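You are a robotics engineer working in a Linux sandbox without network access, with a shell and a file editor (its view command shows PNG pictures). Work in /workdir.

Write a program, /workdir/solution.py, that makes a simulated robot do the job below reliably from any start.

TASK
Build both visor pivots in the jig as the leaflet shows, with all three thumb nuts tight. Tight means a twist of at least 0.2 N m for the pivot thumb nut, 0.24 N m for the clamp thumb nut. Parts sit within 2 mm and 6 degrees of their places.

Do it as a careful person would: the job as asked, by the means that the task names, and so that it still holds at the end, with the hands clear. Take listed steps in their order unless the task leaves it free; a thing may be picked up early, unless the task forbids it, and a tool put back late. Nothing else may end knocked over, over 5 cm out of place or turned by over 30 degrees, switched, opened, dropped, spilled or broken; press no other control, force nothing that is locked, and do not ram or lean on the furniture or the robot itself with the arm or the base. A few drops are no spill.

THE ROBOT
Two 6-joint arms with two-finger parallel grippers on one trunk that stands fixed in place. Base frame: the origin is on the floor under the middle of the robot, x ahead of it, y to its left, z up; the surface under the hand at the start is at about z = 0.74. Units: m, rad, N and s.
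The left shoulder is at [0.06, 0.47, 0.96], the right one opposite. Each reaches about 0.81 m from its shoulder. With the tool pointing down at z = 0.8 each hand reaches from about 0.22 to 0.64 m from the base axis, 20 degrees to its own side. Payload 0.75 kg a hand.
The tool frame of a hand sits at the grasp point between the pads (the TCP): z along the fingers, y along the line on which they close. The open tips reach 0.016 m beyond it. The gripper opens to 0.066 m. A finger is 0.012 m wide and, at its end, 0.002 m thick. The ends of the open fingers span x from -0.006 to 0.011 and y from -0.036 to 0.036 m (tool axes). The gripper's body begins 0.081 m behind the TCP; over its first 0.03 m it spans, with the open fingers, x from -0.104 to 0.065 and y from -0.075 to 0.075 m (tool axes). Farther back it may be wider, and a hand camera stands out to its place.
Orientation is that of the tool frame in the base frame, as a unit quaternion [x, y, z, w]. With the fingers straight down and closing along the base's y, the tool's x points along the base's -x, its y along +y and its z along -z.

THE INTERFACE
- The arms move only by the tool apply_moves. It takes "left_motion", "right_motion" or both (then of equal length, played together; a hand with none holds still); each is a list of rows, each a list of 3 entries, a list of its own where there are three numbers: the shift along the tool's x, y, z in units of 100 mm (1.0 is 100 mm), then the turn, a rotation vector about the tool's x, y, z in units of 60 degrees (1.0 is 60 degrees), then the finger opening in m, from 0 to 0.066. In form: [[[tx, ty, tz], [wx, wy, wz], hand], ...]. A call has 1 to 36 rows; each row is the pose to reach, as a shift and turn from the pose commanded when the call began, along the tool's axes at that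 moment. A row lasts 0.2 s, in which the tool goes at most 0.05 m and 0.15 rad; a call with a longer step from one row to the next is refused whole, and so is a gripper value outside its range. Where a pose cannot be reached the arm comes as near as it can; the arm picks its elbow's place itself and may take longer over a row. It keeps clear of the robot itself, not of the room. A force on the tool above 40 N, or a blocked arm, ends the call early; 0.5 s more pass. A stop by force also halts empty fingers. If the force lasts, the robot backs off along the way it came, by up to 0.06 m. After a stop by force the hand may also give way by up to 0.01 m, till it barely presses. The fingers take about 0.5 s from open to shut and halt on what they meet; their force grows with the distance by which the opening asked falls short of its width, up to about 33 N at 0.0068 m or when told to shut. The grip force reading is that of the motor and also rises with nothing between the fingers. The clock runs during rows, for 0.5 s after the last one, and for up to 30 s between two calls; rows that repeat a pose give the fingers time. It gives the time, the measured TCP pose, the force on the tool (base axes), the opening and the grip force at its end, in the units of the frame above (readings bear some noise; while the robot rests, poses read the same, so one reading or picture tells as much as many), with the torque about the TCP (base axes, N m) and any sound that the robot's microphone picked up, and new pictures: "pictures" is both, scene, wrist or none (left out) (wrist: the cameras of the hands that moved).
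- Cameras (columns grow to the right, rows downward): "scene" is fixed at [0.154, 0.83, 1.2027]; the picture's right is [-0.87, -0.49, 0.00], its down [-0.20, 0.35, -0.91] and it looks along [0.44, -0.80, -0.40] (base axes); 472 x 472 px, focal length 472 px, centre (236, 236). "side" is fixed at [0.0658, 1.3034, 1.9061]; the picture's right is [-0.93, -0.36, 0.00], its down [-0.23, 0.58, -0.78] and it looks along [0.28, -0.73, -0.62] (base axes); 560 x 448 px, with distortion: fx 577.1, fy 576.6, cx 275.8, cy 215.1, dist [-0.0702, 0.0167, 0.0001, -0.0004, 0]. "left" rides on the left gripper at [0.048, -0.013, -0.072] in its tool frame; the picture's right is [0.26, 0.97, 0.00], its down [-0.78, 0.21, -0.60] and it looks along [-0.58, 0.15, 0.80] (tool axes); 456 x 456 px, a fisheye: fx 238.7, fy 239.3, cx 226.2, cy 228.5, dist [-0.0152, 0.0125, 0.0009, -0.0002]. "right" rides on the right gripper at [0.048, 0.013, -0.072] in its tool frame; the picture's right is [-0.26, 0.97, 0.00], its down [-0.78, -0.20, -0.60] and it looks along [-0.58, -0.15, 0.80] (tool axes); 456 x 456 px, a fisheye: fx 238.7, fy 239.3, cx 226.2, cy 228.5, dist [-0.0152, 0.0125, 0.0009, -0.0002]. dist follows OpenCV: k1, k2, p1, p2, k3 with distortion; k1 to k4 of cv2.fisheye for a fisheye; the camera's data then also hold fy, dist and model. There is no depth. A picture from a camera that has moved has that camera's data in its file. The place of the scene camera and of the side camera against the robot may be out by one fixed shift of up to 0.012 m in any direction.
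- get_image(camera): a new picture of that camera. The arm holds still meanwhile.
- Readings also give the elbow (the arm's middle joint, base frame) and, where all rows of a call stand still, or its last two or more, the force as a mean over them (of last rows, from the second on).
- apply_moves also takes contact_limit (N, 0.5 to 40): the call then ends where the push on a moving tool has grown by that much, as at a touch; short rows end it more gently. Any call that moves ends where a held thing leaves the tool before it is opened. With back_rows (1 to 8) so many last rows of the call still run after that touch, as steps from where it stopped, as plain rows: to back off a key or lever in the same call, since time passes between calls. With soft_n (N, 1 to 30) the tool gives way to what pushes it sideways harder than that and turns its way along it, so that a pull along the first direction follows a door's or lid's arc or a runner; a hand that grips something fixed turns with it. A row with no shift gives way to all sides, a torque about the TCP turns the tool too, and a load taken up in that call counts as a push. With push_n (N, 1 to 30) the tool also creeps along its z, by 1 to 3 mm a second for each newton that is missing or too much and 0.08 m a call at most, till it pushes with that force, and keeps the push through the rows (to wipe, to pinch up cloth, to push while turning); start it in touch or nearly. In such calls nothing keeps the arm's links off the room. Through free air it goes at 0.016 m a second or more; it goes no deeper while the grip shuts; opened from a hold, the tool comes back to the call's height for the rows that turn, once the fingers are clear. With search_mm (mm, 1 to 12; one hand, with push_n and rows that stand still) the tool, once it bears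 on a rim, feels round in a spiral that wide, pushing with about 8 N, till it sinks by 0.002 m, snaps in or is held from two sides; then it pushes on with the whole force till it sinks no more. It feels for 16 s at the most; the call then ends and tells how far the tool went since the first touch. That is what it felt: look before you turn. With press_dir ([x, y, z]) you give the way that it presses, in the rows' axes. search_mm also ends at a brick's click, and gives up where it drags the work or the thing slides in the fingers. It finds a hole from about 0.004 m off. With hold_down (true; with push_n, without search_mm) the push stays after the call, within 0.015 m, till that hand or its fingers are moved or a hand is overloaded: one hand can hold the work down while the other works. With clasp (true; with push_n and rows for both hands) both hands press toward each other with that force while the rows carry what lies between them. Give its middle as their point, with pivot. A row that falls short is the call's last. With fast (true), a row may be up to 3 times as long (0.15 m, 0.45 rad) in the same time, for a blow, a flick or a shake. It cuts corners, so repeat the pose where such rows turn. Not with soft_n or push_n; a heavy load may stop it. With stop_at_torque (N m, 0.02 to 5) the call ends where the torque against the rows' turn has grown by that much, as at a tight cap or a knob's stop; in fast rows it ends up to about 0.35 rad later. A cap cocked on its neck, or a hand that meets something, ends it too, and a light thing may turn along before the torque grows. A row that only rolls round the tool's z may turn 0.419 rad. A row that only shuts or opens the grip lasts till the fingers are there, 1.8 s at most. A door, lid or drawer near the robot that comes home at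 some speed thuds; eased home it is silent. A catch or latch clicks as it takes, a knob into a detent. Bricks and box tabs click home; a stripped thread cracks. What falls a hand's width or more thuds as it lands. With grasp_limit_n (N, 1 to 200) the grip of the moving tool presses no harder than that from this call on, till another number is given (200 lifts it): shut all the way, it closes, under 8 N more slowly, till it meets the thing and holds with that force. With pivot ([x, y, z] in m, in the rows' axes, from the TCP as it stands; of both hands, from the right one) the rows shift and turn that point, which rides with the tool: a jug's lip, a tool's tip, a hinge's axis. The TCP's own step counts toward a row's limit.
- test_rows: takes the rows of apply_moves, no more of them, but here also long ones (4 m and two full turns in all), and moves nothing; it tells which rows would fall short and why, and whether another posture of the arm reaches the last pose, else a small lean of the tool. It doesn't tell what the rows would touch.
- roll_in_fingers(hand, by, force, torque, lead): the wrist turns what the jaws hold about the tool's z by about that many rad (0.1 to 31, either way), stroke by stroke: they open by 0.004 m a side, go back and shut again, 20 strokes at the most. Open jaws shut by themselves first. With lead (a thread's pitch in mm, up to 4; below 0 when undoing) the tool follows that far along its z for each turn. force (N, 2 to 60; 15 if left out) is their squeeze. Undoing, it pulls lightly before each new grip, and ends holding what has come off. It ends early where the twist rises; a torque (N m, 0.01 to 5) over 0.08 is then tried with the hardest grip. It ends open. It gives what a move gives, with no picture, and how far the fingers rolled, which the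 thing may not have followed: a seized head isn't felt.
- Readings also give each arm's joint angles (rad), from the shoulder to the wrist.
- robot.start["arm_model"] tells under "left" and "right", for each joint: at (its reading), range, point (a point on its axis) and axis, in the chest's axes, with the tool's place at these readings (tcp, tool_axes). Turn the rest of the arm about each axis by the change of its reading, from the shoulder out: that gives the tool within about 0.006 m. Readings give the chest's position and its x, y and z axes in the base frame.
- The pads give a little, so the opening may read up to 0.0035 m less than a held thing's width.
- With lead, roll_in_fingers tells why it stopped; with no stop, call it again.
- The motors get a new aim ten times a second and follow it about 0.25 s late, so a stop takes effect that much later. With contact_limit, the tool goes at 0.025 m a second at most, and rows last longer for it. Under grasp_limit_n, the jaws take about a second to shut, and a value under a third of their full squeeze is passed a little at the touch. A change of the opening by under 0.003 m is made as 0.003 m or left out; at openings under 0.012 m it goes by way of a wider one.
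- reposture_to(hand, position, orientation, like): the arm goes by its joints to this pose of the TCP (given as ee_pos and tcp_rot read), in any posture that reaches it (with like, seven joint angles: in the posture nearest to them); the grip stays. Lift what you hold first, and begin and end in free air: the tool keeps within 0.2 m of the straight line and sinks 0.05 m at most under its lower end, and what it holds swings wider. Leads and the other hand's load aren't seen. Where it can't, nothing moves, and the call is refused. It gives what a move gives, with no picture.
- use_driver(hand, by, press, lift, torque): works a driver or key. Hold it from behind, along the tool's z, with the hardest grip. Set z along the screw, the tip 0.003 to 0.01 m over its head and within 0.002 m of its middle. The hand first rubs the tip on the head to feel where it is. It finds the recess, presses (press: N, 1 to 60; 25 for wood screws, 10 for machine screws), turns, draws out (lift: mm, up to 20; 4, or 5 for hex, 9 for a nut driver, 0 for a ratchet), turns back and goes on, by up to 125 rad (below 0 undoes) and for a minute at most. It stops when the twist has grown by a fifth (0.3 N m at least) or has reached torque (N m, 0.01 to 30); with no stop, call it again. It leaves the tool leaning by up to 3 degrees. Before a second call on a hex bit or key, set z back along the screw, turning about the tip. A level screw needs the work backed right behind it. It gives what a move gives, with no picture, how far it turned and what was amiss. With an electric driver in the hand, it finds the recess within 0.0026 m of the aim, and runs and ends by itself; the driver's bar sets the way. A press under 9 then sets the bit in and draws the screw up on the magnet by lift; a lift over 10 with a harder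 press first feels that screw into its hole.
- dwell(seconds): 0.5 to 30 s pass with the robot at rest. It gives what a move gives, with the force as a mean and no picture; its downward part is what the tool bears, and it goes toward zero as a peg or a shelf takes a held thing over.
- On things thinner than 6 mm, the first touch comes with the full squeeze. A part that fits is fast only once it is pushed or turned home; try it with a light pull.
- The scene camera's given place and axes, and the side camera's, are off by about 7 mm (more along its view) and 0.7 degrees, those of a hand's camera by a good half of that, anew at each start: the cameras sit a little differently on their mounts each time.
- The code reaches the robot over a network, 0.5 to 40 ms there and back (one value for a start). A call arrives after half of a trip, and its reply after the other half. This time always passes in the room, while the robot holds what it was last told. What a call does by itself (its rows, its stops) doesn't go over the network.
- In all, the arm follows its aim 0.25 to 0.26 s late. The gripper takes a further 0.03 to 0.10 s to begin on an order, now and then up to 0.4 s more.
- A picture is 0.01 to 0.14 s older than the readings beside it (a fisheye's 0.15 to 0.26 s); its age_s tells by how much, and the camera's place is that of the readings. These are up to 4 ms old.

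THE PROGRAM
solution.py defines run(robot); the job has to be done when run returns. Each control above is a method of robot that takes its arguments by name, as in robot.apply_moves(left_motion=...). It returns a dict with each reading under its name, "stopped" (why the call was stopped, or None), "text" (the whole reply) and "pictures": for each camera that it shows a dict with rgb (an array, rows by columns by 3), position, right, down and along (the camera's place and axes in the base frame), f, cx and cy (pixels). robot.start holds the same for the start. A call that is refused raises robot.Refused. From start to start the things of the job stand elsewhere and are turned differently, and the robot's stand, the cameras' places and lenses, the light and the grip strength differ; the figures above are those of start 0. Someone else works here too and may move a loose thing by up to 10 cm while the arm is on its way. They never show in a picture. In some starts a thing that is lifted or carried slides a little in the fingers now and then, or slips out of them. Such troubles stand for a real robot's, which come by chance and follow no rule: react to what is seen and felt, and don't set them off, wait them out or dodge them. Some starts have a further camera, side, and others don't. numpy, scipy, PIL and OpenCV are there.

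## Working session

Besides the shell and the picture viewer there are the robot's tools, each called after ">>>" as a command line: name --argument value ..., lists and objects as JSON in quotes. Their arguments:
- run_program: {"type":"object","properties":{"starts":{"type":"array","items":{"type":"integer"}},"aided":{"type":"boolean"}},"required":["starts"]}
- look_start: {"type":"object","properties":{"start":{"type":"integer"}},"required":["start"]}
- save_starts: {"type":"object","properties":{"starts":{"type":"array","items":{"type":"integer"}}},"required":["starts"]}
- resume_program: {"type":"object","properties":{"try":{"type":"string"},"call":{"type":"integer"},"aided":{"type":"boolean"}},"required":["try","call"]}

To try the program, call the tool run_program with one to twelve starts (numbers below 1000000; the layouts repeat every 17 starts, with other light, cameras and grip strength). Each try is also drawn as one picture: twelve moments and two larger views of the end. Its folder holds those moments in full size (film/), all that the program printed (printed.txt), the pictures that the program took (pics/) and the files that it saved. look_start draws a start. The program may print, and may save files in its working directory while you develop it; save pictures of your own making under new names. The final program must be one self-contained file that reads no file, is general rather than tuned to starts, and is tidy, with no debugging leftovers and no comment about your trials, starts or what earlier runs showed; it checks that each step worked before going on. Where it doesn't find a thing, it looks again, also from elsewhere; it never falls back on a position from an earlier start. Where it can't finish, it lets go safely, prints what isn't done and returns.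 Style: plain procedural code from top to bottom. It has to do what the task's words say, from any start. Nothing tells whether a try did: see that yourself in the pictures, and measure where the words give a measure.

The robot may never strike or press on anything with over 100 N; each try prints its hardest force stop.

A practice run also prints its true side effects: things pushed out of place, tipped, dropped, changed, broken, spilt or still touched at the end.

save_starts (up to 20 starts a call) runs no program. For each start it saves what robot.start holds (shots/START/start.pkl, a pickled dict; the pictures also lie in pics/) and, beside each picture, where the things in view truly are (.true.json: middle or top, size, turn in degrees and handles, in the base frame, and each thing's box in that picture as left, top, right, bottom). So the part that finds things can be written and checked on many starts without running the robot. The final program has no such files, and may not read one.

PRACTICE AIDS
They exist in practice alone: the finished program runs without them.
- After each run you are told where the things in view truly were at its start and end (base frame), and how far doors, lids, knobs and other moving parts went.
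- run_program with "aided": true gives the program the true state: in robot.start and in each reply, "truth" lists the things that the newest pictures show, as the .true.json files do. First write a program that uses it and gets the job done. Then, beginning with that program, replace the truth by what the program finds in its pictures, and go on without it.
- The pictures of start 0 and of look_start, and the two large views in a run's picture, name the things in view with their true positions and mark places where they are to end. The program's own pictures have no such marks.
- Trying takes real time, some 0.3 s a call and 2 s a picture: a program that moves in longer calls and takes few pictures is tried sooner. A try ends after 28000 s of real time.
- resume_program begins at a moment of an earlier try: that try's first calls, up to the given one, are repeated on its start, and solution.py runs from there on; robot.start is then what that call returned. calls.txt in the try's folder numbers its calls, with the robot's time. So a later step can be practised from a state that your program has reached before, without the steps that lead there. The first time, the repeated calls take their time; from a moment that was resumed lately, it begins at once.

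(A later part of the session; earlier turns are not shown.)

```bash
cd /workdir; sed -n 330,600p src/g_work.py; cat src/dev.py
```

```text
        if k:
            press_down(hand, error_of(hand, kind, side)[2, 3] - pin[0] - 4, 0)
        find_pin(hand, kind, side, way, *pin)
    press_down(hand, error_of(hand, kind, side)[2, 3] - 5 * (kind in TWISTS), 3)
    note('   home', unstep(error_of(hand, kind, side)) * [1, 1, 1, 1e3, 1e3, 1e3],  #D
         'F', np.array(state['reply'][hand + '_ft_force']))  #D
    bear(hand, [tool(hand)], None)
    height, arms[hand]['holds'] = error_of(hand, kind, side)[2, 3], None
    return height


def on_its_pin(kind, side, view, height=0.0):
    """Fits a part that should sit this high over its place. Gives its pose to the place, or None."""
    jig = state['things']['jig']
    place, others = jig @ place_of(kind, side), [(other, jig @ T) for other, T in state['built']]
    spread = [0.4, 0.4, 3, 0.02, 0.02, 0.001 if SHAPES[kind].get('round') else 0.1]
    starts = [place @ flat(0, 0, height + z, yaw) for z in (0, 2.5, -2 if height else 6)
              for yaw in ((0, 0.1, -0.1, 0.2, 0.33) if kind == 'pawl' else (0,))]
    others = [other for other in others if norm(other[1][:3, 3] - place[:3, 3]) > 1]
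    result = max((fit(kind, T, [view], spread, others) for T in starts), key=lambda r: r['score'])
    keep('placed', view, kind=kind, pose=result['pose'], jig=jig, built=list(state['built']))  #D
    note('   placed', kind, unstep(inv(place) @ result['pose']) * [1, 1, 1, 1e3, 1e3, 1e3], round(result['score'], 2))  #D
    return inv(place) @ result['pose'] if result['score'] > (0.55 if kind in ('pawl', 'buffer') else 0.44) else None


def sits(kind, seen):
    """Whether a part, as seen on its pin, is all the way down. A picture tells the height of a small one less well."""
    return seen is not None and seen[2, 3] < (2.5 if SHAPES[kind]['size'] > 25 else 5)


def tighten(hand, twist):
    """Turns a nut on with the hardest grip till the wrist's give shows this twist. Gives the most that it showed."""
    arm, most = arms[hand], 0.0
    renew_command(hand)
    set_fingers(hand, 0, grasp_limit_n=200)
    gap = gap_of(hand)
    for k in range(16):
        angle = arm['sense'] * command_of(hand)[5] + 0.05
        if roll(hand, angle)['stopped'] or gap_of(hand) < gap - 1.5:
            break
        felt = WRIST_STIFFNESS * (angle - arm['sense'] * read_joints(hand)[5])
        note('     twist', round(angle, 2), round(felt, 2), state['reply'][hand + '_torque'][2], round(gap_of(hand), 1))  #D
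        most = max(most, felt)
        if most >= twist or k > 3 and most < 0.15:
            break
    return most


def screw_down(hand, kind, side, height):
    """Runs a nut down its stud with a light grip, stroke by stroke, and then tightens it.
    The wrist's friction is part of the twist that it shows, so that has to pass the twist that is asked."""
    def over_stud(z):
        point = apply(state['things']['jig'] @ place_of(kind, side), [0, 0, z + GRIPS[kind][1] + TIP])
        return flat(*point, yaw_of(tool(hand) @ DOWN)) @ DOWN

    heights, twists, snug = [], [], False
    for _ in range(24):
        arms[hand]['opening'], arms[hand]['landings'] = GRIPS[kind][2] + 18, 2
        play(hand, [command_of(hand), lifted(hand, command_of(hand), 4)])
        roll(hand, -2.7)
        poise(hand, over_stud(height) @ shift(-3.5), 0, tolerance=1.3)
        view = take_view(hand)
        seen = on_its_pin(kind, side, view, height) if see_work(view) else None
        height = max(0, height - 0.8 if seen is None else seen[2, 3])
        heights.append(height)
        note('    stroke', round(height, 1), apply(inv(tool(hand)), over_stud(height)[:3, 3]), snug)  #D
        report(kind, side)  #D
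        if snug:
            twists.append(tighten(hand, TWISTS[kind] + 0.18))
            if max(twists) >= TWISTS[kind] + max(0.08, 0.21 - 0.03 * sum(twist > 0.15 for twist in twists)):
                return
            snug = twists[-1] > 0.15
        else:
            set_fingers(hand, 0, rest=0, grasp_limit_n=16)
            if gap_of(hand) < GRIPS[kind][2] - 8:
                raise Trouble('the %s is not on its stud' % kind)
            stalled = len(heights) < 2 or 2.5 < height > heights[-2] - 0.3
            bear(hand, [over_stud(height - 1)], 0 if stalled else None)
            stopped = roll(hand, 2.7, stop_at_torque=0.1 if height < 2.5 else 0.2)['stopped']
            note('     rolled', apply(inv(tool(hand)), over_stud(height)[:3, 3]), round(gap_of(hand), 1))  #D
            snug = stopped and height < 2.5 or max(heights[-2:]) < 1
        bear(hand, [tool(hand)], None)
    raise Trouble('the %s does not come tight' % kind)


def finish(hand, kind, side, height):
    """Lets go of a fitted part, or first screws it down, and looks whether it sits in its place."""
    if kind in TWISTS:
        screw_down(hand, kind, side, height)
        bear(hand, [tool(hand)], None)
    let_go(hand, GRIPS[kind][2] + 9)
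    arms[hand]['opening'] = OPEN
    view = look_from(hand, raised(hand, shift(*tool(hand)[:2, 0] * -10) @ tool(hand), tool(hand)[2, 3] + 5))
    state['built'].append((kind, place_of(kind, side)))
    seen = on_its_pin(kind, side, view) if see_work(view) else None
    report(kind, side)  #D
    if not sits(kind, seen):
        state['built'].pop()
        raise Trouble('the %s does not sit in its place' % kind)
    state['mistaken'] = []


def hover_over(kind, side):
    """Finds the work from above a part's place. Gives the hand, its grip on a part there, and the view."""
    place = state['things']['jig'] @ place_of(kind, side)
    grips = [(hand, grip_on(kind, spin)) for hand in HANDS for spin in spins(kind)]
    grips = [(hand, G) for hand, G in grips if reachable(hand, place @ G, REACH - 6)]
    if not grips:
        raise Trouble('no hand reaches the place of the %s' % kind)
    hand, G = min(grips, key=lambda grip: norm(pose_gap(place @ grip[1], tool(grip[0])) * [1, 1, 1, 40, 40, 40]))
    use(hand)
    arms[hand]['opening'] = OPEN
    view = look_from(hand, place @ G @ shift(z=-38))
    if not see_work(view):
        raise Trouble('the jig is not where it was')
    return hand, G, view


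def square_pawl(side):
    """A pawl is free to swing on its pin. Looks at it, and squares it between the pads where it has swung."""
    for tries_left in (3, 2, 1, 0):
        hand, G, view = hover_over('pawl', side)
        seen = on_its_pin('pawl', side, view)
        report('pawl', side)  #D
        if seen is not None and -0.05 < yaw_of(seen) < 0.04 + 0.05 * (tries_left < 2):
            return
        if tries_left:
            set_fingers(hand, 22, rest=0)
            settle_at(hand, state['things']['jig'] @ place_of('pawl', side) @ G)
            set_fingers(hand, 0, grasp_limit_n=200)
            bear(hand, [tool(hand)], None)
            let_go(hand, 22)
    raise Trouble('the pawl does not lie square on its pin')


def found_in_place(kind, side):
    """After a mishap: looks whether the part sits on its pin all the same. Gives the hand and its height, or None."""
    hand, _, view = hover_over(kind, side)
    seen = on_its_pin(kind, side, view, 4 * (kind in TWISTS))
    if seen is None or not (seen[2, 3] < 9.5 if kind in TWISTS else sits(kind, seen)):
        return None
    state['loose'] = [part for part in state['loose'] if part['kind'] != kind or not is_over('jig', middle_of(part))]
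    return hand, seen[2, 3]


# ---------------------------------------------------------------- the job

def survey():
    """Views of the whole table, half of them by each hand; each time from other places."""
    views, aside = [], (0, 50, -40, 25)[state['surveys'] % 4]
    state['surveys'] += 1
    for hand, edge, inward in (('left', 560, -1), ('right', -460, 1)):
        use(hand)
        for x, lean, ys in ((300, 0, (0, 200, 400)), (425, 0, (480, 300, 100)), (545, 0.35, (0, 200, 400))):
            views += [overview(hand, x + abs(aside) / 3, edge + inward * (y + aside), lean) for y in ys]
    for view in views:  #D
        keep('survey', view)  #D
    return views


def jig_views(hand, jig):
    """Views of the jig with the hand turned and leant in many ways."""
    use(hand)
    centre, views = apply(jig, [0, 0, DECK]), []
    out = centre - arms[hand]['shoulder']
    for spin, lean, tip, distance in ((0, 0, 0, 130), (-1.2, 0.5, 0.3, 100), (-2.4, 0.3, -0.3, 140),
                                      (0, 0.7, 0, 80), (1.2, 0.5, -0.35, 100), (2.4, 0.3, 0.3, 140)):
        for more in np.arange(0, 1, 0.05):
            T = shift(*centre) @ turn(z=np.arctan2(out[1], out[0])) @ turn(y=-lean - more) @ turn(x=tip) \
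                @ turn(z=spin) @ DOWN @ shift(-10, 0, -distance)
            if reachable(hand, T, REACH - 4):
                views.append(look_from(hand, T))
                break
    for view in views:  #D
        keep('jig', view)  #D
    return views


def take_stock():
    """Finds the jig and all loose parts; the first time also the boards, and the errors of the arms."""
    views = survey()
    if 'things' in state:
        find_jig(views)
    else:
        for hand in HANDS:
            find_mount(hand, [view for view in views if view['hand'] == hand])
        things = find_fixtures(views)
        calibrate(views + jig_views('right', things['jig']) + jig_views('left', things['jig']), things)
        state['things'] = things
    state['loose'] = find_parts(views)


def fetch(kind, side):
    """Gets a part into a hand that can fit it, first moving it to a better spot if need be."""
    place, other = (apply(state['things']['jig'], fitting_point(kind, k)) for k in (side, 1 - side))
    parts = [part for part in state['loose'] if part['kind'] == kind]
    if not parts:
        raise Trouble('no %s is to be seen' % kind)
    part = min(parts, key=lambda p: (other - place)[1] * middle_of(p)[1] - 1e6 * is_over('jig', middle_of(p)))
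    for _ in range(6):
        examine(part)
        plan = plan_fitting(part, side)
        if plan is None:
            lay_aside(part, fitters(kind, side))
        elif take(plan[0], part, *plan[1:3]):
            return plan[0], plan[3]
        if not any(other is part for other in state['loose']):
            part = state['loose'][-1]
    raise Trouble('the %s cannot be taken' % kind)


def do_step(kind, side, after_mishap):
    if not state['built'] or not all(fitters(*job) for job in STEPS):
        place_jig()
    fitted = found_in_place(kind, side) if after_mishap else None
    if fitted is None:
        for part in [part for part in state['loose'] if part['kind'] == kind and is_over('jig', middle_of(part))]:
            examine(part)
            lay_aside(part, fitters(kind, side))
        if kind in ('buffer', 'wheel', 'cover'):
            square_pawl(side)
        hand, way = fetch(kind, side)
        fitted = hand, fit_part(hand, kind, side, way)
    finish(fitted[0], kind, side, fitted[1])


def run(robot):
    state.update(robot=robot, reply=robot.start, built=[], loose=[], mistaken=[], surveys=0)
    for hand in HANDS:
        set_up_arm(hand, robot.start)
    mishaps, unsure = [], True
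    while len(state['built']) < len(STEPS) and mishaps.count(len(state['built'])) < 4 and len(mishaps) < 14:
        try:
            if unsure:
                for hand in HANDS:
                    free_hand(hand)
                take_stock()
            unsure = False
            snap(STEPS[len(state['built'])])  #D
            do_step(*STEPS[len(state['built'])], len(state['built']) in mishaps)
        except (Trouble, robot.Refused) as trouble:
            print('Mishap:', trouble)
            note('MISHAP', trouble)  #D
            mishaps.append(len(state['built']))
            unsure = True
    for hand in HANDS:
        for action in (free_hand, park):
            try:
                action(hand)
            except (Trouble, robot.Refused) as trouble:
                print('Mishap:', trouble)
    left_over = ['%s %d' % (kind, side + 1) for kind, side in STEPS[len(state['built']):]]
    print('Not done: ' + ', '.join(left_over) if left_over else 'Both pivots are built and all three nuts are tight.')


import pickle, time, traceback
LOG = []; TRUTH = {}; MOVES = []; SNAPS = {}
DBG = open('dbg.txt', 'w')
np.set_printoptions(suppress=True, precision=1, linewidth=220)
def note(*a):
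    print('[%d %.0fs]' % (state.get('calls', 0), state['reply']['time']), *a, file=DBG, flush=True)
_call = call
def call(control, **arguments):
    state['calls'] = state.get('calls', 0) + 1
    r = _call(control, **arguments)
    extra = [l for l in r['text'].split('\n') if not l.startswith(('left_', 'right_', 'time', 'chest', 'left joints', 'right joints', 'stops so far'))]
    if extra or r['stopped']: note('  >', control, extra)
    for t in r.get('truth') or []: pass
    return r
def keep(tag, view, **more):
    v = {k: view[k] for k in ('hand', 'q', 'gap', 'lens')}
    v['png'] = cv2.imencode('.png', view['rgb'])[1]
    LOG.append(dict(tag=tag, view=v, call=state['calls'], truth=state['reply'].get('truth'), **more))
_run = run
def run(robot):
    try:
        _run(robot)
    except Exception:
        traceback.print_exc(file=DBG); traceback.print_exc(limit=-2)
    s = dict(robot.start); s['pictures'] = {k: v for k, v in s['pictures'].items() if k in HANDS}
    pickle.dump(dict(start=s, log=LOG, moves=MOVES, snaps=SNAPS, arms=arms, state={k: v for k, v in state.items() if k not in ('robot', 'reply', 'views')}), open('log.pkl', 'wb'))
    DBG.flush()
NAMES={'back plate':'plate','ratchet wheel':'wheel','pawl':'pawl','buffer':'buffer','release catch':'catch','pivot cover':'cover','pivot thumb nut':'nut','clamp thumb nut':'clamp'}
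OFF=dict(plate=8,cover=18,pawl=-13.3,catch=20)
def show(T): return np.r_[T[:3,3],np.degrees(yaw_of(T)),np.degrees(tilt_of(T))]
def true_pose(t): return flat(t['centre'][0]*1e3,t['centre'][1]*1e3,t['foot_top_z'][0]*1e3,np.radians(t['yaw']))@shift(-OFF.get(NAMES.get(t['name']),0))
def true_parts():
    J=[true_pose(t) for t in TRUTH.values() if t['name']=='pivot jig'][0];d=state['things']['jig'][:3,3]-J[:3,3];out=[]
    for t in list(TRUTH.values())[::-1]:
        if t['name'] in NAMES and not any(p['kind']==NAMES[t['name']] and norm(p['pose'][:3,3]-true_pose(t)[:3,3])<110 for p in out):
            out.append(dict(kind=NAMES[t['name']],pose=shift(*d)@true_pose(t),flat=True))
    return out
def report(kind,side):
    L=state['reply'].get('truth') or [];J=[t for t in L if t['name']=='pivot jig']
    if not J: return
    J=true_pose(J[0])
    if abs(wrap(yaw_of(J)-yaw_of(state['things']['jig'])))>1.5: J=J@turn(z=np.pi)
    c=[(unstep(inv(J@place_of(kind,side))@true_pose(t))*[1,1,1,57.3,57.3,57.3],t['tilt']) for t in L if NAMES.get(t['name'])==kind]
    if c: note('TRUE',kind,side,*min(c,key=lambda d:norm(d[0][:3])))
def snap(label):
    SNAPS[state['calls']] = pickle.dumps((arms, {k: v for k, v in state.items() if k not in ('robot', 'reply', 'views')})); note('=====', label)
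```

```bash
cd /workdir; cat src/d_find.py src/e_part.py
```

```text
# ---------------------------------------------------------------- the table from above

BOARDS_APART = 610.0
HUES = dict(catch=31, pawl=63, clamp=85, cover=-147, buffer=-117)      # degrees, as colours_of measures them


def grid_of(cell):
    """The places of the cells of a map of the table: rows along x, columns along y."""
    return np.stack(np.meshgrid(np.arange(150, 740, cell), np.arange(-650, 750, cell), indexing='ij'), -1)


def from_above(views, points, feature):
    """The mean over all views of a feature of the table as it looks from above, the steepest views counting most."""
    total, weight = 0, 0.02
    for view in views:
        C = camera(prepare(view))
        white = np.percentile([other['rgb'][100:300:4, 130:330:4] for other in views if other['hand'] == view['hand']],
                              60, axis=(0, 1, 2))
        pixels = project(view, apply(inv(C), points))
        steep = (((C[2, 3] - points[..., 2]) / norm(points - C[:3, 3]) - 0.45) / 0.45).clip(0, 1)
        seen = (cv2.erode(is_free(view, pixels).astype(np.uint8), np.ones((7, 7))) * steep ** 3)[..., None]
        total = total + feature(sample(view['sharp'], pixels) * np.float32(150 / white)) * seen.astype(np.float32)
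        weight = weight + seen
    return (total / weight).astype(np.float32)


def colours_of(image):
    """Lightness, redness and yellowness against the table."""
    red, green, blue = np.moveaxis(np.log((image + 6) / 156), -1, 0)
    return (red + green + blue) / 3, red - green, (red + green - 2 * blue) * 0.578


def outline_match(kind, grain, cell, yaw=0.0):
    """How well the edges of a shape's top match a grain image from above, for each place of its origin."""
    rows = SHAPES[kind]['edges']
    rows = rows[(rows[:, 11] > 0.5) & (abs(rows[:, 2] - SHAPES[kind]['height']) < 0.1)]
    places, along = (apply(turn(z=yaw), rows[:, k:k + 3]) for k in (0, 3))
    half = int(abs(places[:, :2]).max() / cell) + 2
    kernel = np.zeros((2 * half + 1, 2 * half + 1, 2), np.float32)
    wanted = np.c_[along[:, 0] ** 2 - along[:, 1] ** 2, -2 * along[:, 0] * along[:, 1]]
    np.add.at(kernel, tuple(np.round(places[:, :2] / cell + half).astype(int).T), wanted * rows[:, 12:13])
    return sum(cv2.filter2D(grain[..., k], -1, kernel[..., k], borderType=cv2.BORDER_CONSTANT)
               for k in (0, 1)) / rows[:, 12].sum()


def area_match(kind, image, cell, yaw, rim):
    """By how much an image from above is higher inside a shape than on a rim round it, for each place of its middle."""
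    half = int((SHAPES[kind]['size'] + rim) / cell) + 2
    corners = apply(turn(z=yaw), SHAPES[kind]['corners'] - SHAPES[kind]['middle'])[:, 1::-1] / cell + half
    inside = np.zeros((2 * half + 1,) * 2, np.uint8)
    cv2.fillConvexPoly(inside, cv2.convexHull(np.round(corners * 16).astype(np.int32)), 1, shift=4)
    around = cv2.dilate(inside, np.ones((3, 3)), iterations=round(rim / cell)) - inside
    return cv2.filter2D(image, -1, inside / inside.sum() - around / around.sum(), borderType=cv2.BORDER_CONSTANT)


def fixture_map(views):
    """The table from above: the grain of its edges, and how yellow its pale surfaces are."""
    def feature(image):
        _, red, yellow = colours_of(image)
        return np.dstack([edge_grain(image), (yellow / 0.08).clip(-1, 1) * (np.hypot(red, yellow) < 0.3)])

    points = np.insert(grid_of(2.5), 2, TABLE + 10, axis=-1)
    return cv2.GaussianBlur(from_above(views, points, feature), (0, 0), 1.5)


def best_place(kind, image, yaws, yellower, middle, leeway):
    """The pose, within leeway of middle, in which a board or the jig best matches a fixture map."""
    points = grid_of(2.5)
    scores = np.array([outline_match(kind, image, 2.5, yaw) + yellower * area_match(kind, image[..., 2], 2.5, yaw, 25)
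                       for yaw in yaws])
    k, i, j = np.unravel_index(np.where((abs(points - middle) < leeway).all(-1), scores, -9).argmax(), scores.shape)
    return flat(*points[i, j], TABLE, yaws[k])


def find_fixtures(views):
    """Rough poses of the jig and of the two boards to either side of it: the left board and the jig are bluer than
    the table, the right board is yellower. Also finds the table's front edge."""
    image, slants = fixture_map(views), np.radians(np.arange(-24, 25, 3))
    left = best_place('board', image, slants, -1, (450, 360), (120, 200))
    right = best_place('board', image, slants, 1, left[:2, 3] - (0, BOARDS_APART), 80)
    middle = (left + right)[:2, 3] / 2
    xs, ys = grid_of(2.5)[:, 0, 0], grid_of(2.5)[0, :, 1]
    across = np.percentile(-image[:, abs(ys - middle[1]) < 300, 0], 40, axis=1)
    state['front'] = xs[np.where(abs(middle[0] - xs - 197) < 42, across, -9).argmax()]
    jig = best_place('jig', image, np.radians(np.arange(0, 180, 3)), -0.7, middle, (190, 170))
    return dict(left=left, right=right, jig=jig)


def find_parts(views):
    """Rough poses of all parts that are still to be fitted: by their colours, and wheels and pivot nuts by their
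    rims and dark holes or, where they lean, by edges that run all ways."""
    def feature(image):
        light, red, yellow = colours_of(image)
        vivid, grain = np.hypot(red, yellow), cv2.blur(edge_grain(image), (2, 2))
        maps = [(vivid > 0.45) * (abs(wrap(np.arctan2(yellow, red) - np.radians(hue))) < 0.2) for hue in HUES.values()]
        maps.append(((-light - 0.35) / 0.3).clip(0, 1) * (vivid < 0.35))
        grey = cv2.blur(np.float32((vivid < 0.3) & (light > -1)), (15, 15)) ** 2
        all_ways = (cv2.blur(norm(grain), (21, 21)) - norm(cv2.blur(grain, (21, 21)))) * ~on_jig
        radius = norm(np.mgrid[-14:15, -14:15].T) * cell
        for kind, hole, share in (('wheel', 6.35, 0), ('nut', 3.4, 0.6)):
            inside, disc = radius < hole - 0.5, (radius > hole + 1.5) & (radius < SHAPES[kind]['size'] - 2)
            darker = (cv2.filter2D(light, -1, disc / disc.sum() - inside / inside.sum()) / 0.6).clip(0, 1)
            match = outline_match(kind, grain, cell) + 0.6 * darker
            maps.append((cv2.dilate(match, np.ones((5, 5))) + share * all_ways) * grey)
        return np.dstack(maps).astype(np.float32)

    cell, things, parts = 1.25, state['things'], []
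    x, y = np.moveaxis(grid_of(cell), -1, 0)
    on_jig = (abs(apply(inv(things['jig']), np.dstack([x, y, x * 0]))[..., :2]) < (135, 55)).all(-1)
    points = np.dstack([x, y, TABLE + 12 + 20 * on_jig])
    zone = (abs(x - state['front'] - 195) < 187) & (y < things['left'][1, 3] + 150) & (y > things['right'][1, 3] - 260)
    maps = cv2.GaussianBlur(from_above(views, points, feature), (0, 0), 1) * zone[..., None]
    for kind, image in zip(list(HUES) + ['plate', 'wheel', 'nut'], np.moveaxis(maps, -1, 0)):
        yaws = [0] if SHAPES[kind].get('round') else np.radians(np.arange(0, 360 if kind == 'plate' else 180, 12))
        grey = kind in ('wheel', 'nut')
        scores = np.array([image if grey else area_match(kind, image, cell, yaw, 8) for yaw in yaws])
        known = [(other, things['jig'] @ T) for other, T in state['built']] + [(p['kind'], p['pose']) for p in parts]
        for other, T in known:
            if other == kind or grey and other in ('wheel', 'clamp'):
                radius = SHAPES[other]['size'] + (10 if other == kind else 3)
                scores *= norm((points - apply(T, SHAPES[other]['middle']))[..., :2]) > radius
        if state['built'] and kind != STEPS[len(state['built'])][0]:
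            scores *= ~on_jig
        for part in state['mistaken']:
            scores *= 1 - 0.4 * (part['kind'] == kind) * (norm((points - middle_of(part))[..., :2]) < 20)
        for _ in range(sum(job[0] == kind for job in STEPS[len(state['built']):])):
            k, i, j = np.unravel_index(scores.argmax(), scores.shape)
            note('found', kind, points[i, j], round(float(scores.max()), 2))  #D
            if scores[k, i, j] > 0.1:
                pose = flat(*points[i, j] - [0, 0, 8], yaws[k]) @ shift(*-SHAPES[kind]['middle'][:2])
                parts.append(dict(kind=kind, pose=pose, flat=False))
            scores *= norm(points - points[i, j]) > min(2 * SHAPES[kind]['size'], 50)
        note('  next', kind, round(float(scores.max()), 2))  #D
    return parts


# ---------------------------------------------------------------- calibration

def find_mount(hand, views):
    """Sets the camera's place on the hand by the fingertips, which stand still in all its views."""
    mean = np.mean([view['rgb'] for view in views], 0).astype(np.float32)
    view = dict(views[0], q=None, sharp=mean, grain=edge_grain(mean), free=np.ones(mean.shape[:2], bool))
    line = range(-16, 17, 4)
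    starts = slide('fingers', [shift(x, y, z) for x in line for y in line for z in line], view, 6, blur=2, level=False)[:12]
    result = max((fit('fingers', start, [view], [8, 8, 8, 0.004, 0.004, 0.004], prior=np.eye(4), reaches=(5, 3, 2, 2))
                  for _, start in starts), key=lambda r: r['score'])
    note('mount', hand, unstep(result['pose']) * [1, 1, 1, 1e3, 1e3, 1e3], round(result['score'], 2))  #D
    if result['score'] < 0.6:
        raise Trouble('the %s camera does not show the fingertips' % hand)
    arms[hand]['mount'] = inv(result['pose']) @ arms[hand]['mount']


def sighting(name, view, result):
    """A fitted pose as a measurement between camera and thing, weighted with the arm's own scatter."""
    U = inv(result['pose']) @ camera(view)
    carry = np.block([[U[:3, :3], np.cross(U[:3, 3], U[:3, :3].T).T], [np.zeros((3, 3)), U[:3, :3]]])
    scatter = carry @ np.diag([0.35] * 3 + [0.0015] * 3) ** 2 @ carry.T
    firmness = result['information'] @ np.linalg.inv(np.eye(6) + scatter @ result['information'])
    values, vectors = np.linalg.eigh((firmness + firmness.T) / 2)
    return dict(name=name, hand=view['hand'], q=view['q'], U=U, weight=(vectors * np.sqrt(values.clip(0))).T)


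def adjust(sightings, things):
    """Finds the errors of both arms, and the poses of things that lie flat, that explain all sightings."""
    names = list(things)
    usual = np.tile([0.04] * 6 + [0.5] * 3 + [0.005] * 3, 2)

    def placed(x):
        return {name: things[name] @ flat(d[0], d[1], 0, d[2]) for name, d in zip(names, x[24:].reshape(-1, 3))}

    def misses(x, poses, s):
        errors = x[12 * HANDS.index(s['hand']):][:12]
        C = forward(s['hand'], s['q'] + errors[:6]) @ mount(s['hand'], errors)
        return s['weight'] @ pose_gap(s['U'] @ inv(C) @ poses[s['name']], np.eye(4))

    x = np.r_[arms['left']['errors'], arms['right']['errors'], np.zeros(3 * len(names))]
    scale = np.r_[usual, [50, 50, 0.2] * len(names)]
    for tolerance in (30, 8, 4, 3):
        trials = [x + 1e-4 * d for d in np.diag(scale)]
        poses, moved = placed(x), [placed(t) for t in trials]
        H, g = np.eye(len(x)), x / scale
        for s in sightings:
            used = np.r_[12 * HANDS.index(s['hand']) + np.arange(12), 24 + 3 * names.index(s['name']) + np.arange(3)]
            r = misses(x, poses, s)
            J = np.transpose([misses(trials[k], moved[k], s) - r for k in used]) / 1e-4
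            s['miss'] = norm(r)
            trust = 1 / (1 + (s['miss'] / tolerance) ** 2)
            H[np.ix_(used, used)] += trust * J.T @ J
            g[used] += trust * J.T @ r
        x = x - scale * np.linalg.solve(H, g)
    arms['left']['errors'], arms['right']['errors'] = x[:12], x[12:24]
    things.update(placed(x))


def sight(name, kind, T, view, radius):
    """Looks for a large thing in one view, up to radius pixels from where it is expected."""
    rows = visible_edges(kind, T, prepare(view))
    if is_free(view, in_picture(rows, view, inv(camera(view)) @ T)[0]).mean() < 0.45 \
            or norm(camera(view)[:3, 3] - T[:3, 3]) > 340:
        return []
    starts = [T]
    if radius:
        starts = [T @ turn(z=a) for a in np.array([-1, 0, 1]) * radius / 600]
        T = slide(kind, starts, view, radius, blur=1 + radius / 18, level=False)[0][1]
        starts = [T @ shift(x, 0, z) for x in (-radius / 3, 0, radius / 3) for z in (-radius / 4, 0, radius / 4)]
        starts = [pose for _, pose in slide(kind, starts, view, 6, blur=2, level=False)[:4]]
    results = [fit(kind, start, [view], [12, 12, 12, 0.05, 0.05, 0.05], reaches=(5, 3, 2, 1.5)[0 if radius else 1:])
               for start in starts]
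    result = max(results, key=lambda r: r['score'])
    return [dict(sighting(name, view, result), score=result['score'])] if result['score'] > 0.3 else []


def calibrate(views, things):
    """Learns the arms' and cameras' errors from views of the jig and the boards, and corrects their poses."""
    for radius in (36, 10, 0):
        sightings = [s for view in views for name, T in things.items()
                     for s in sight(name, 'jig' if name == 'jig' else 'board', T, view, radius)]
        adjust(sightings, things)
    note('calibration', len(sightings), np.array([s['miss'] for s in sightings]))  #D
    for hand in HANDS:  #D
        note(hand, arms[hand]['errors'] * np.repeat([1e3, 1e3, 1, 1e3], 3))  #D
    return sightings


# ---------------------------------------------------------------- loose parts

def middle_of(part):
    return apply(part['pose'], SHAPES[part['kind']]['middle'])


def lowest(kind, T):
    return apply(T, SHAPES[kind]['corners'])[:, 2].min()


def is_over(name, point, margin=0.0):
    reach = SHAPES['jig' if name == 'jig' else 'board']['corners'].max(0)[:2] + margin
    return (abs(apply(inv(state['things'][name]), point)[:2]) < reach).all()


def levels_at(point):
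    """The heights at which a part may lie there."""
    if is_over('jig', point, 5):
        return TABLE + DECK + np.array([0, 9, 19, -DECK][:4 if len(state['built']) else 1])
    return [TABLE + 8 * any(is_over(hand, point) for hand in HANDS)]


def viewpoint(hand, point, distance, bearing, slant):
    """A pose from which the camera sees a point past the fingertips, looking by slant toward the bearing."""
    out = point - arms[hand]['shoulder']
    for lean in np.arange(0, 1.1, 0.06):
        for spin in (np.pi / 2, -np.pi / 2, np.pi) if point[0] > state['front'] + 270 else (0, np.pi / 2):
            T = shift(*point) @ turn(z=np.arctan2(out[1], out[0])) @ turn(y=-lean) \
                @ turn(slant * np.sin(bearing), -slant * np.cos(bearing)) @ turn(z=spin) @ DOWN \
                @ turn(y=0.2) @ shift(-36, 0, -distance)
            if stretch(hand, T) < REACH - 6 and T[2, 3] > TABLE + 68 and clear_of_trunk(T) \
                    and posture(hand, T) is not None:
                return T
    raise Trouble('the %s hand cannot look at %s' % (hand, point.round()))


def attitudes(kind, any_way):
    """The ways in which a part may be turned: flat, or else also leaning on an edge, on its side or upside down."""
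    yaws = [0] if SHAPES[kind].get('round') else np.radians(np.arange(0, 360, 10))
    if not any_way:
        return [turn(z=yaw) for yaw in yaws]
    if SHAPES[kind].get('round'):
        leans = [turn(z=a) @ turn(x=b) for a in np.radians(np.arange(0, 360, 30)) for b in (0.25, 0.5, 0.75)]
        return leans + [turn(z=a) @ turn(x=np.pi / 2) for a in np.radians(np.arange(0, 180, 15))]
    leans = [turn(y=0.3), turn(y=-0.3)]
    if SHAPES[kind]['size'] < 35:
        leans += [turn(x=a) for a in (0.6, -0.6, np.pi / 2)] + [turn(y=0.6), turn(y=-0.6)]
    else:
        leans += [turn(x=0.35), turn(x=-0.35)]
    if kind == 'catch':
        leans += [turn(x=-np.pi / 2), turn(x=np.pi) @ turn(y=-0.18)]
    return [turn(z=yaw) @ lean for yaw in yaws for lean in leans]


def guesses(kind, point, level, turns, views, radius):
    """The few poses near a point that match two views best."""
    middle, found = SHAPES[kind]['middle'], []
    eyes = [camera(view)[:3, 3] for view in views]
    starts = [shift(*point[:2], level - lowest(kind, R @ shift(*-middle))) @ R @ shift(*-middle) for R in turns]
    for first, T in slide(kind, starts, views[0], radius, blur=1 + radius / 25)[:10]:
        for size in (1, 0.5) if SHAPES[kind]['size'] > 25 else ():
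            nudges = np.r_[np.zeros((1, 3)), np.eye(3), -np.eye(3)] * [0.16, 0.12, 0.06] * size
            first, T = slide(kind, [T @ shift(*middle) @ turn(*d) @ shift(*-middle) for d in nudges], views[0], 4,
                             blur=1 + size)[0]
        second, U = slide(kind, [T], views[1], 18, blur=1.5)[0]
        a, b = (unit(apply(pose, middle) - eye) for pose, eye in zip((T, U), eyes))
        along = np.linalg.lstsq(np.transpose([a, -b]), eyes[1] - eyes[0], rcond=None)[0]
        miss = norm(eyes[0] + a * along[0] - eyes[1] - b * along[1])
        found.append((first + second / (1 + (miss / 4) ** 2),
                      shift(*eyes[0] + a * along[0] - apply(T, middle)) @ T))
    return [T for _, T in sorted(found, key=lambda pair: -pair[0])[:5]]


def measure(kind, point, views, radius):
    """The pose of a part near a point, and whether it lies flat."""
    spread = [6, 6, 6, 0.3, 0.3, 0.001 if SHAPES[kind].get('round') else 0.3]
    results = []
    for any_way in (False, True):
        results += [fit(kind, T, views, spread, reaches=(4, 3, 2, 2, 1.5)) for level in levels_at(point)
                    for T in guesses(kind, point, level, attitudes(kind, any_way), views, radius)]
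        best = max(results, key=lambda r: r['score'] - 0.12 * (tilt_of(r['pose']) > 2))
        best['flat'] = tilt_of(best['pose']) < 0.02 + 2.2 / SHAPES[kind]['size']
        if best['flat'] and best['score'] > 0.68:
            break
    T, middle = best['pose'], SHAPES[kind]['middle']
    best['raw'] = T  #D
    if best['flat']:
        T = flat(*apply(T, middle), yaw_of(T)) @ shift(*-middle)
    if lowest(kind, T) < TABLE + 14 or not is_over('jig', apply(T, middle), SHAPES[kind]['size']):
        corners = apply(T, SHAPES[kind]['corners'])
        T = shift(z=max(TABLE + 8 * any(is_over(hand, p, -2.5) for hand in HANDS) - p[2] for p in corners)) @ T
    return dict(best, pose=T)


def examine(part):
    """Takes a close look at a loose part from two sides, and from two more if that doesn't show it."""
    point = middle_of(part)
    hand = min(HANDS, key=lambda h: norm(point - arms[h]['shoulder']))
    use(hand)
    arms[hand]['opening'] = OPEN
    for bearings in ((1.3, -1.3), (-2.3, 0.7)):
        views = [look_from(hand, viewpoint(hand, point, 70, bearing, 0.3)) for bearing in bearings]
        result = measure(part['kind'], point, views, 30)
        for view in views:  #D
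            keep('examine', view, kind=part['kind'], pose=result['pose'], point=point)  #D
        note('examine', part['kind'], show(result['pose']), show(result['raw'])[[2, 4]], result['flat'], round(result['score'], 2))  #D
        built = [state['things']['jig'] @ T for kind, T in state['built'] if kind == part['kind']]
        if result['score'] > 0.52 and all(norm((result['pose'] - T)[:3, 3]) > 9 for T in built):
            return part.update(pose=result['pose'], flat=result['flat'])
    state['mistaken'].append(part)
    raise Trouble('the %s is not where it seemed to be' % part['kind'])
```

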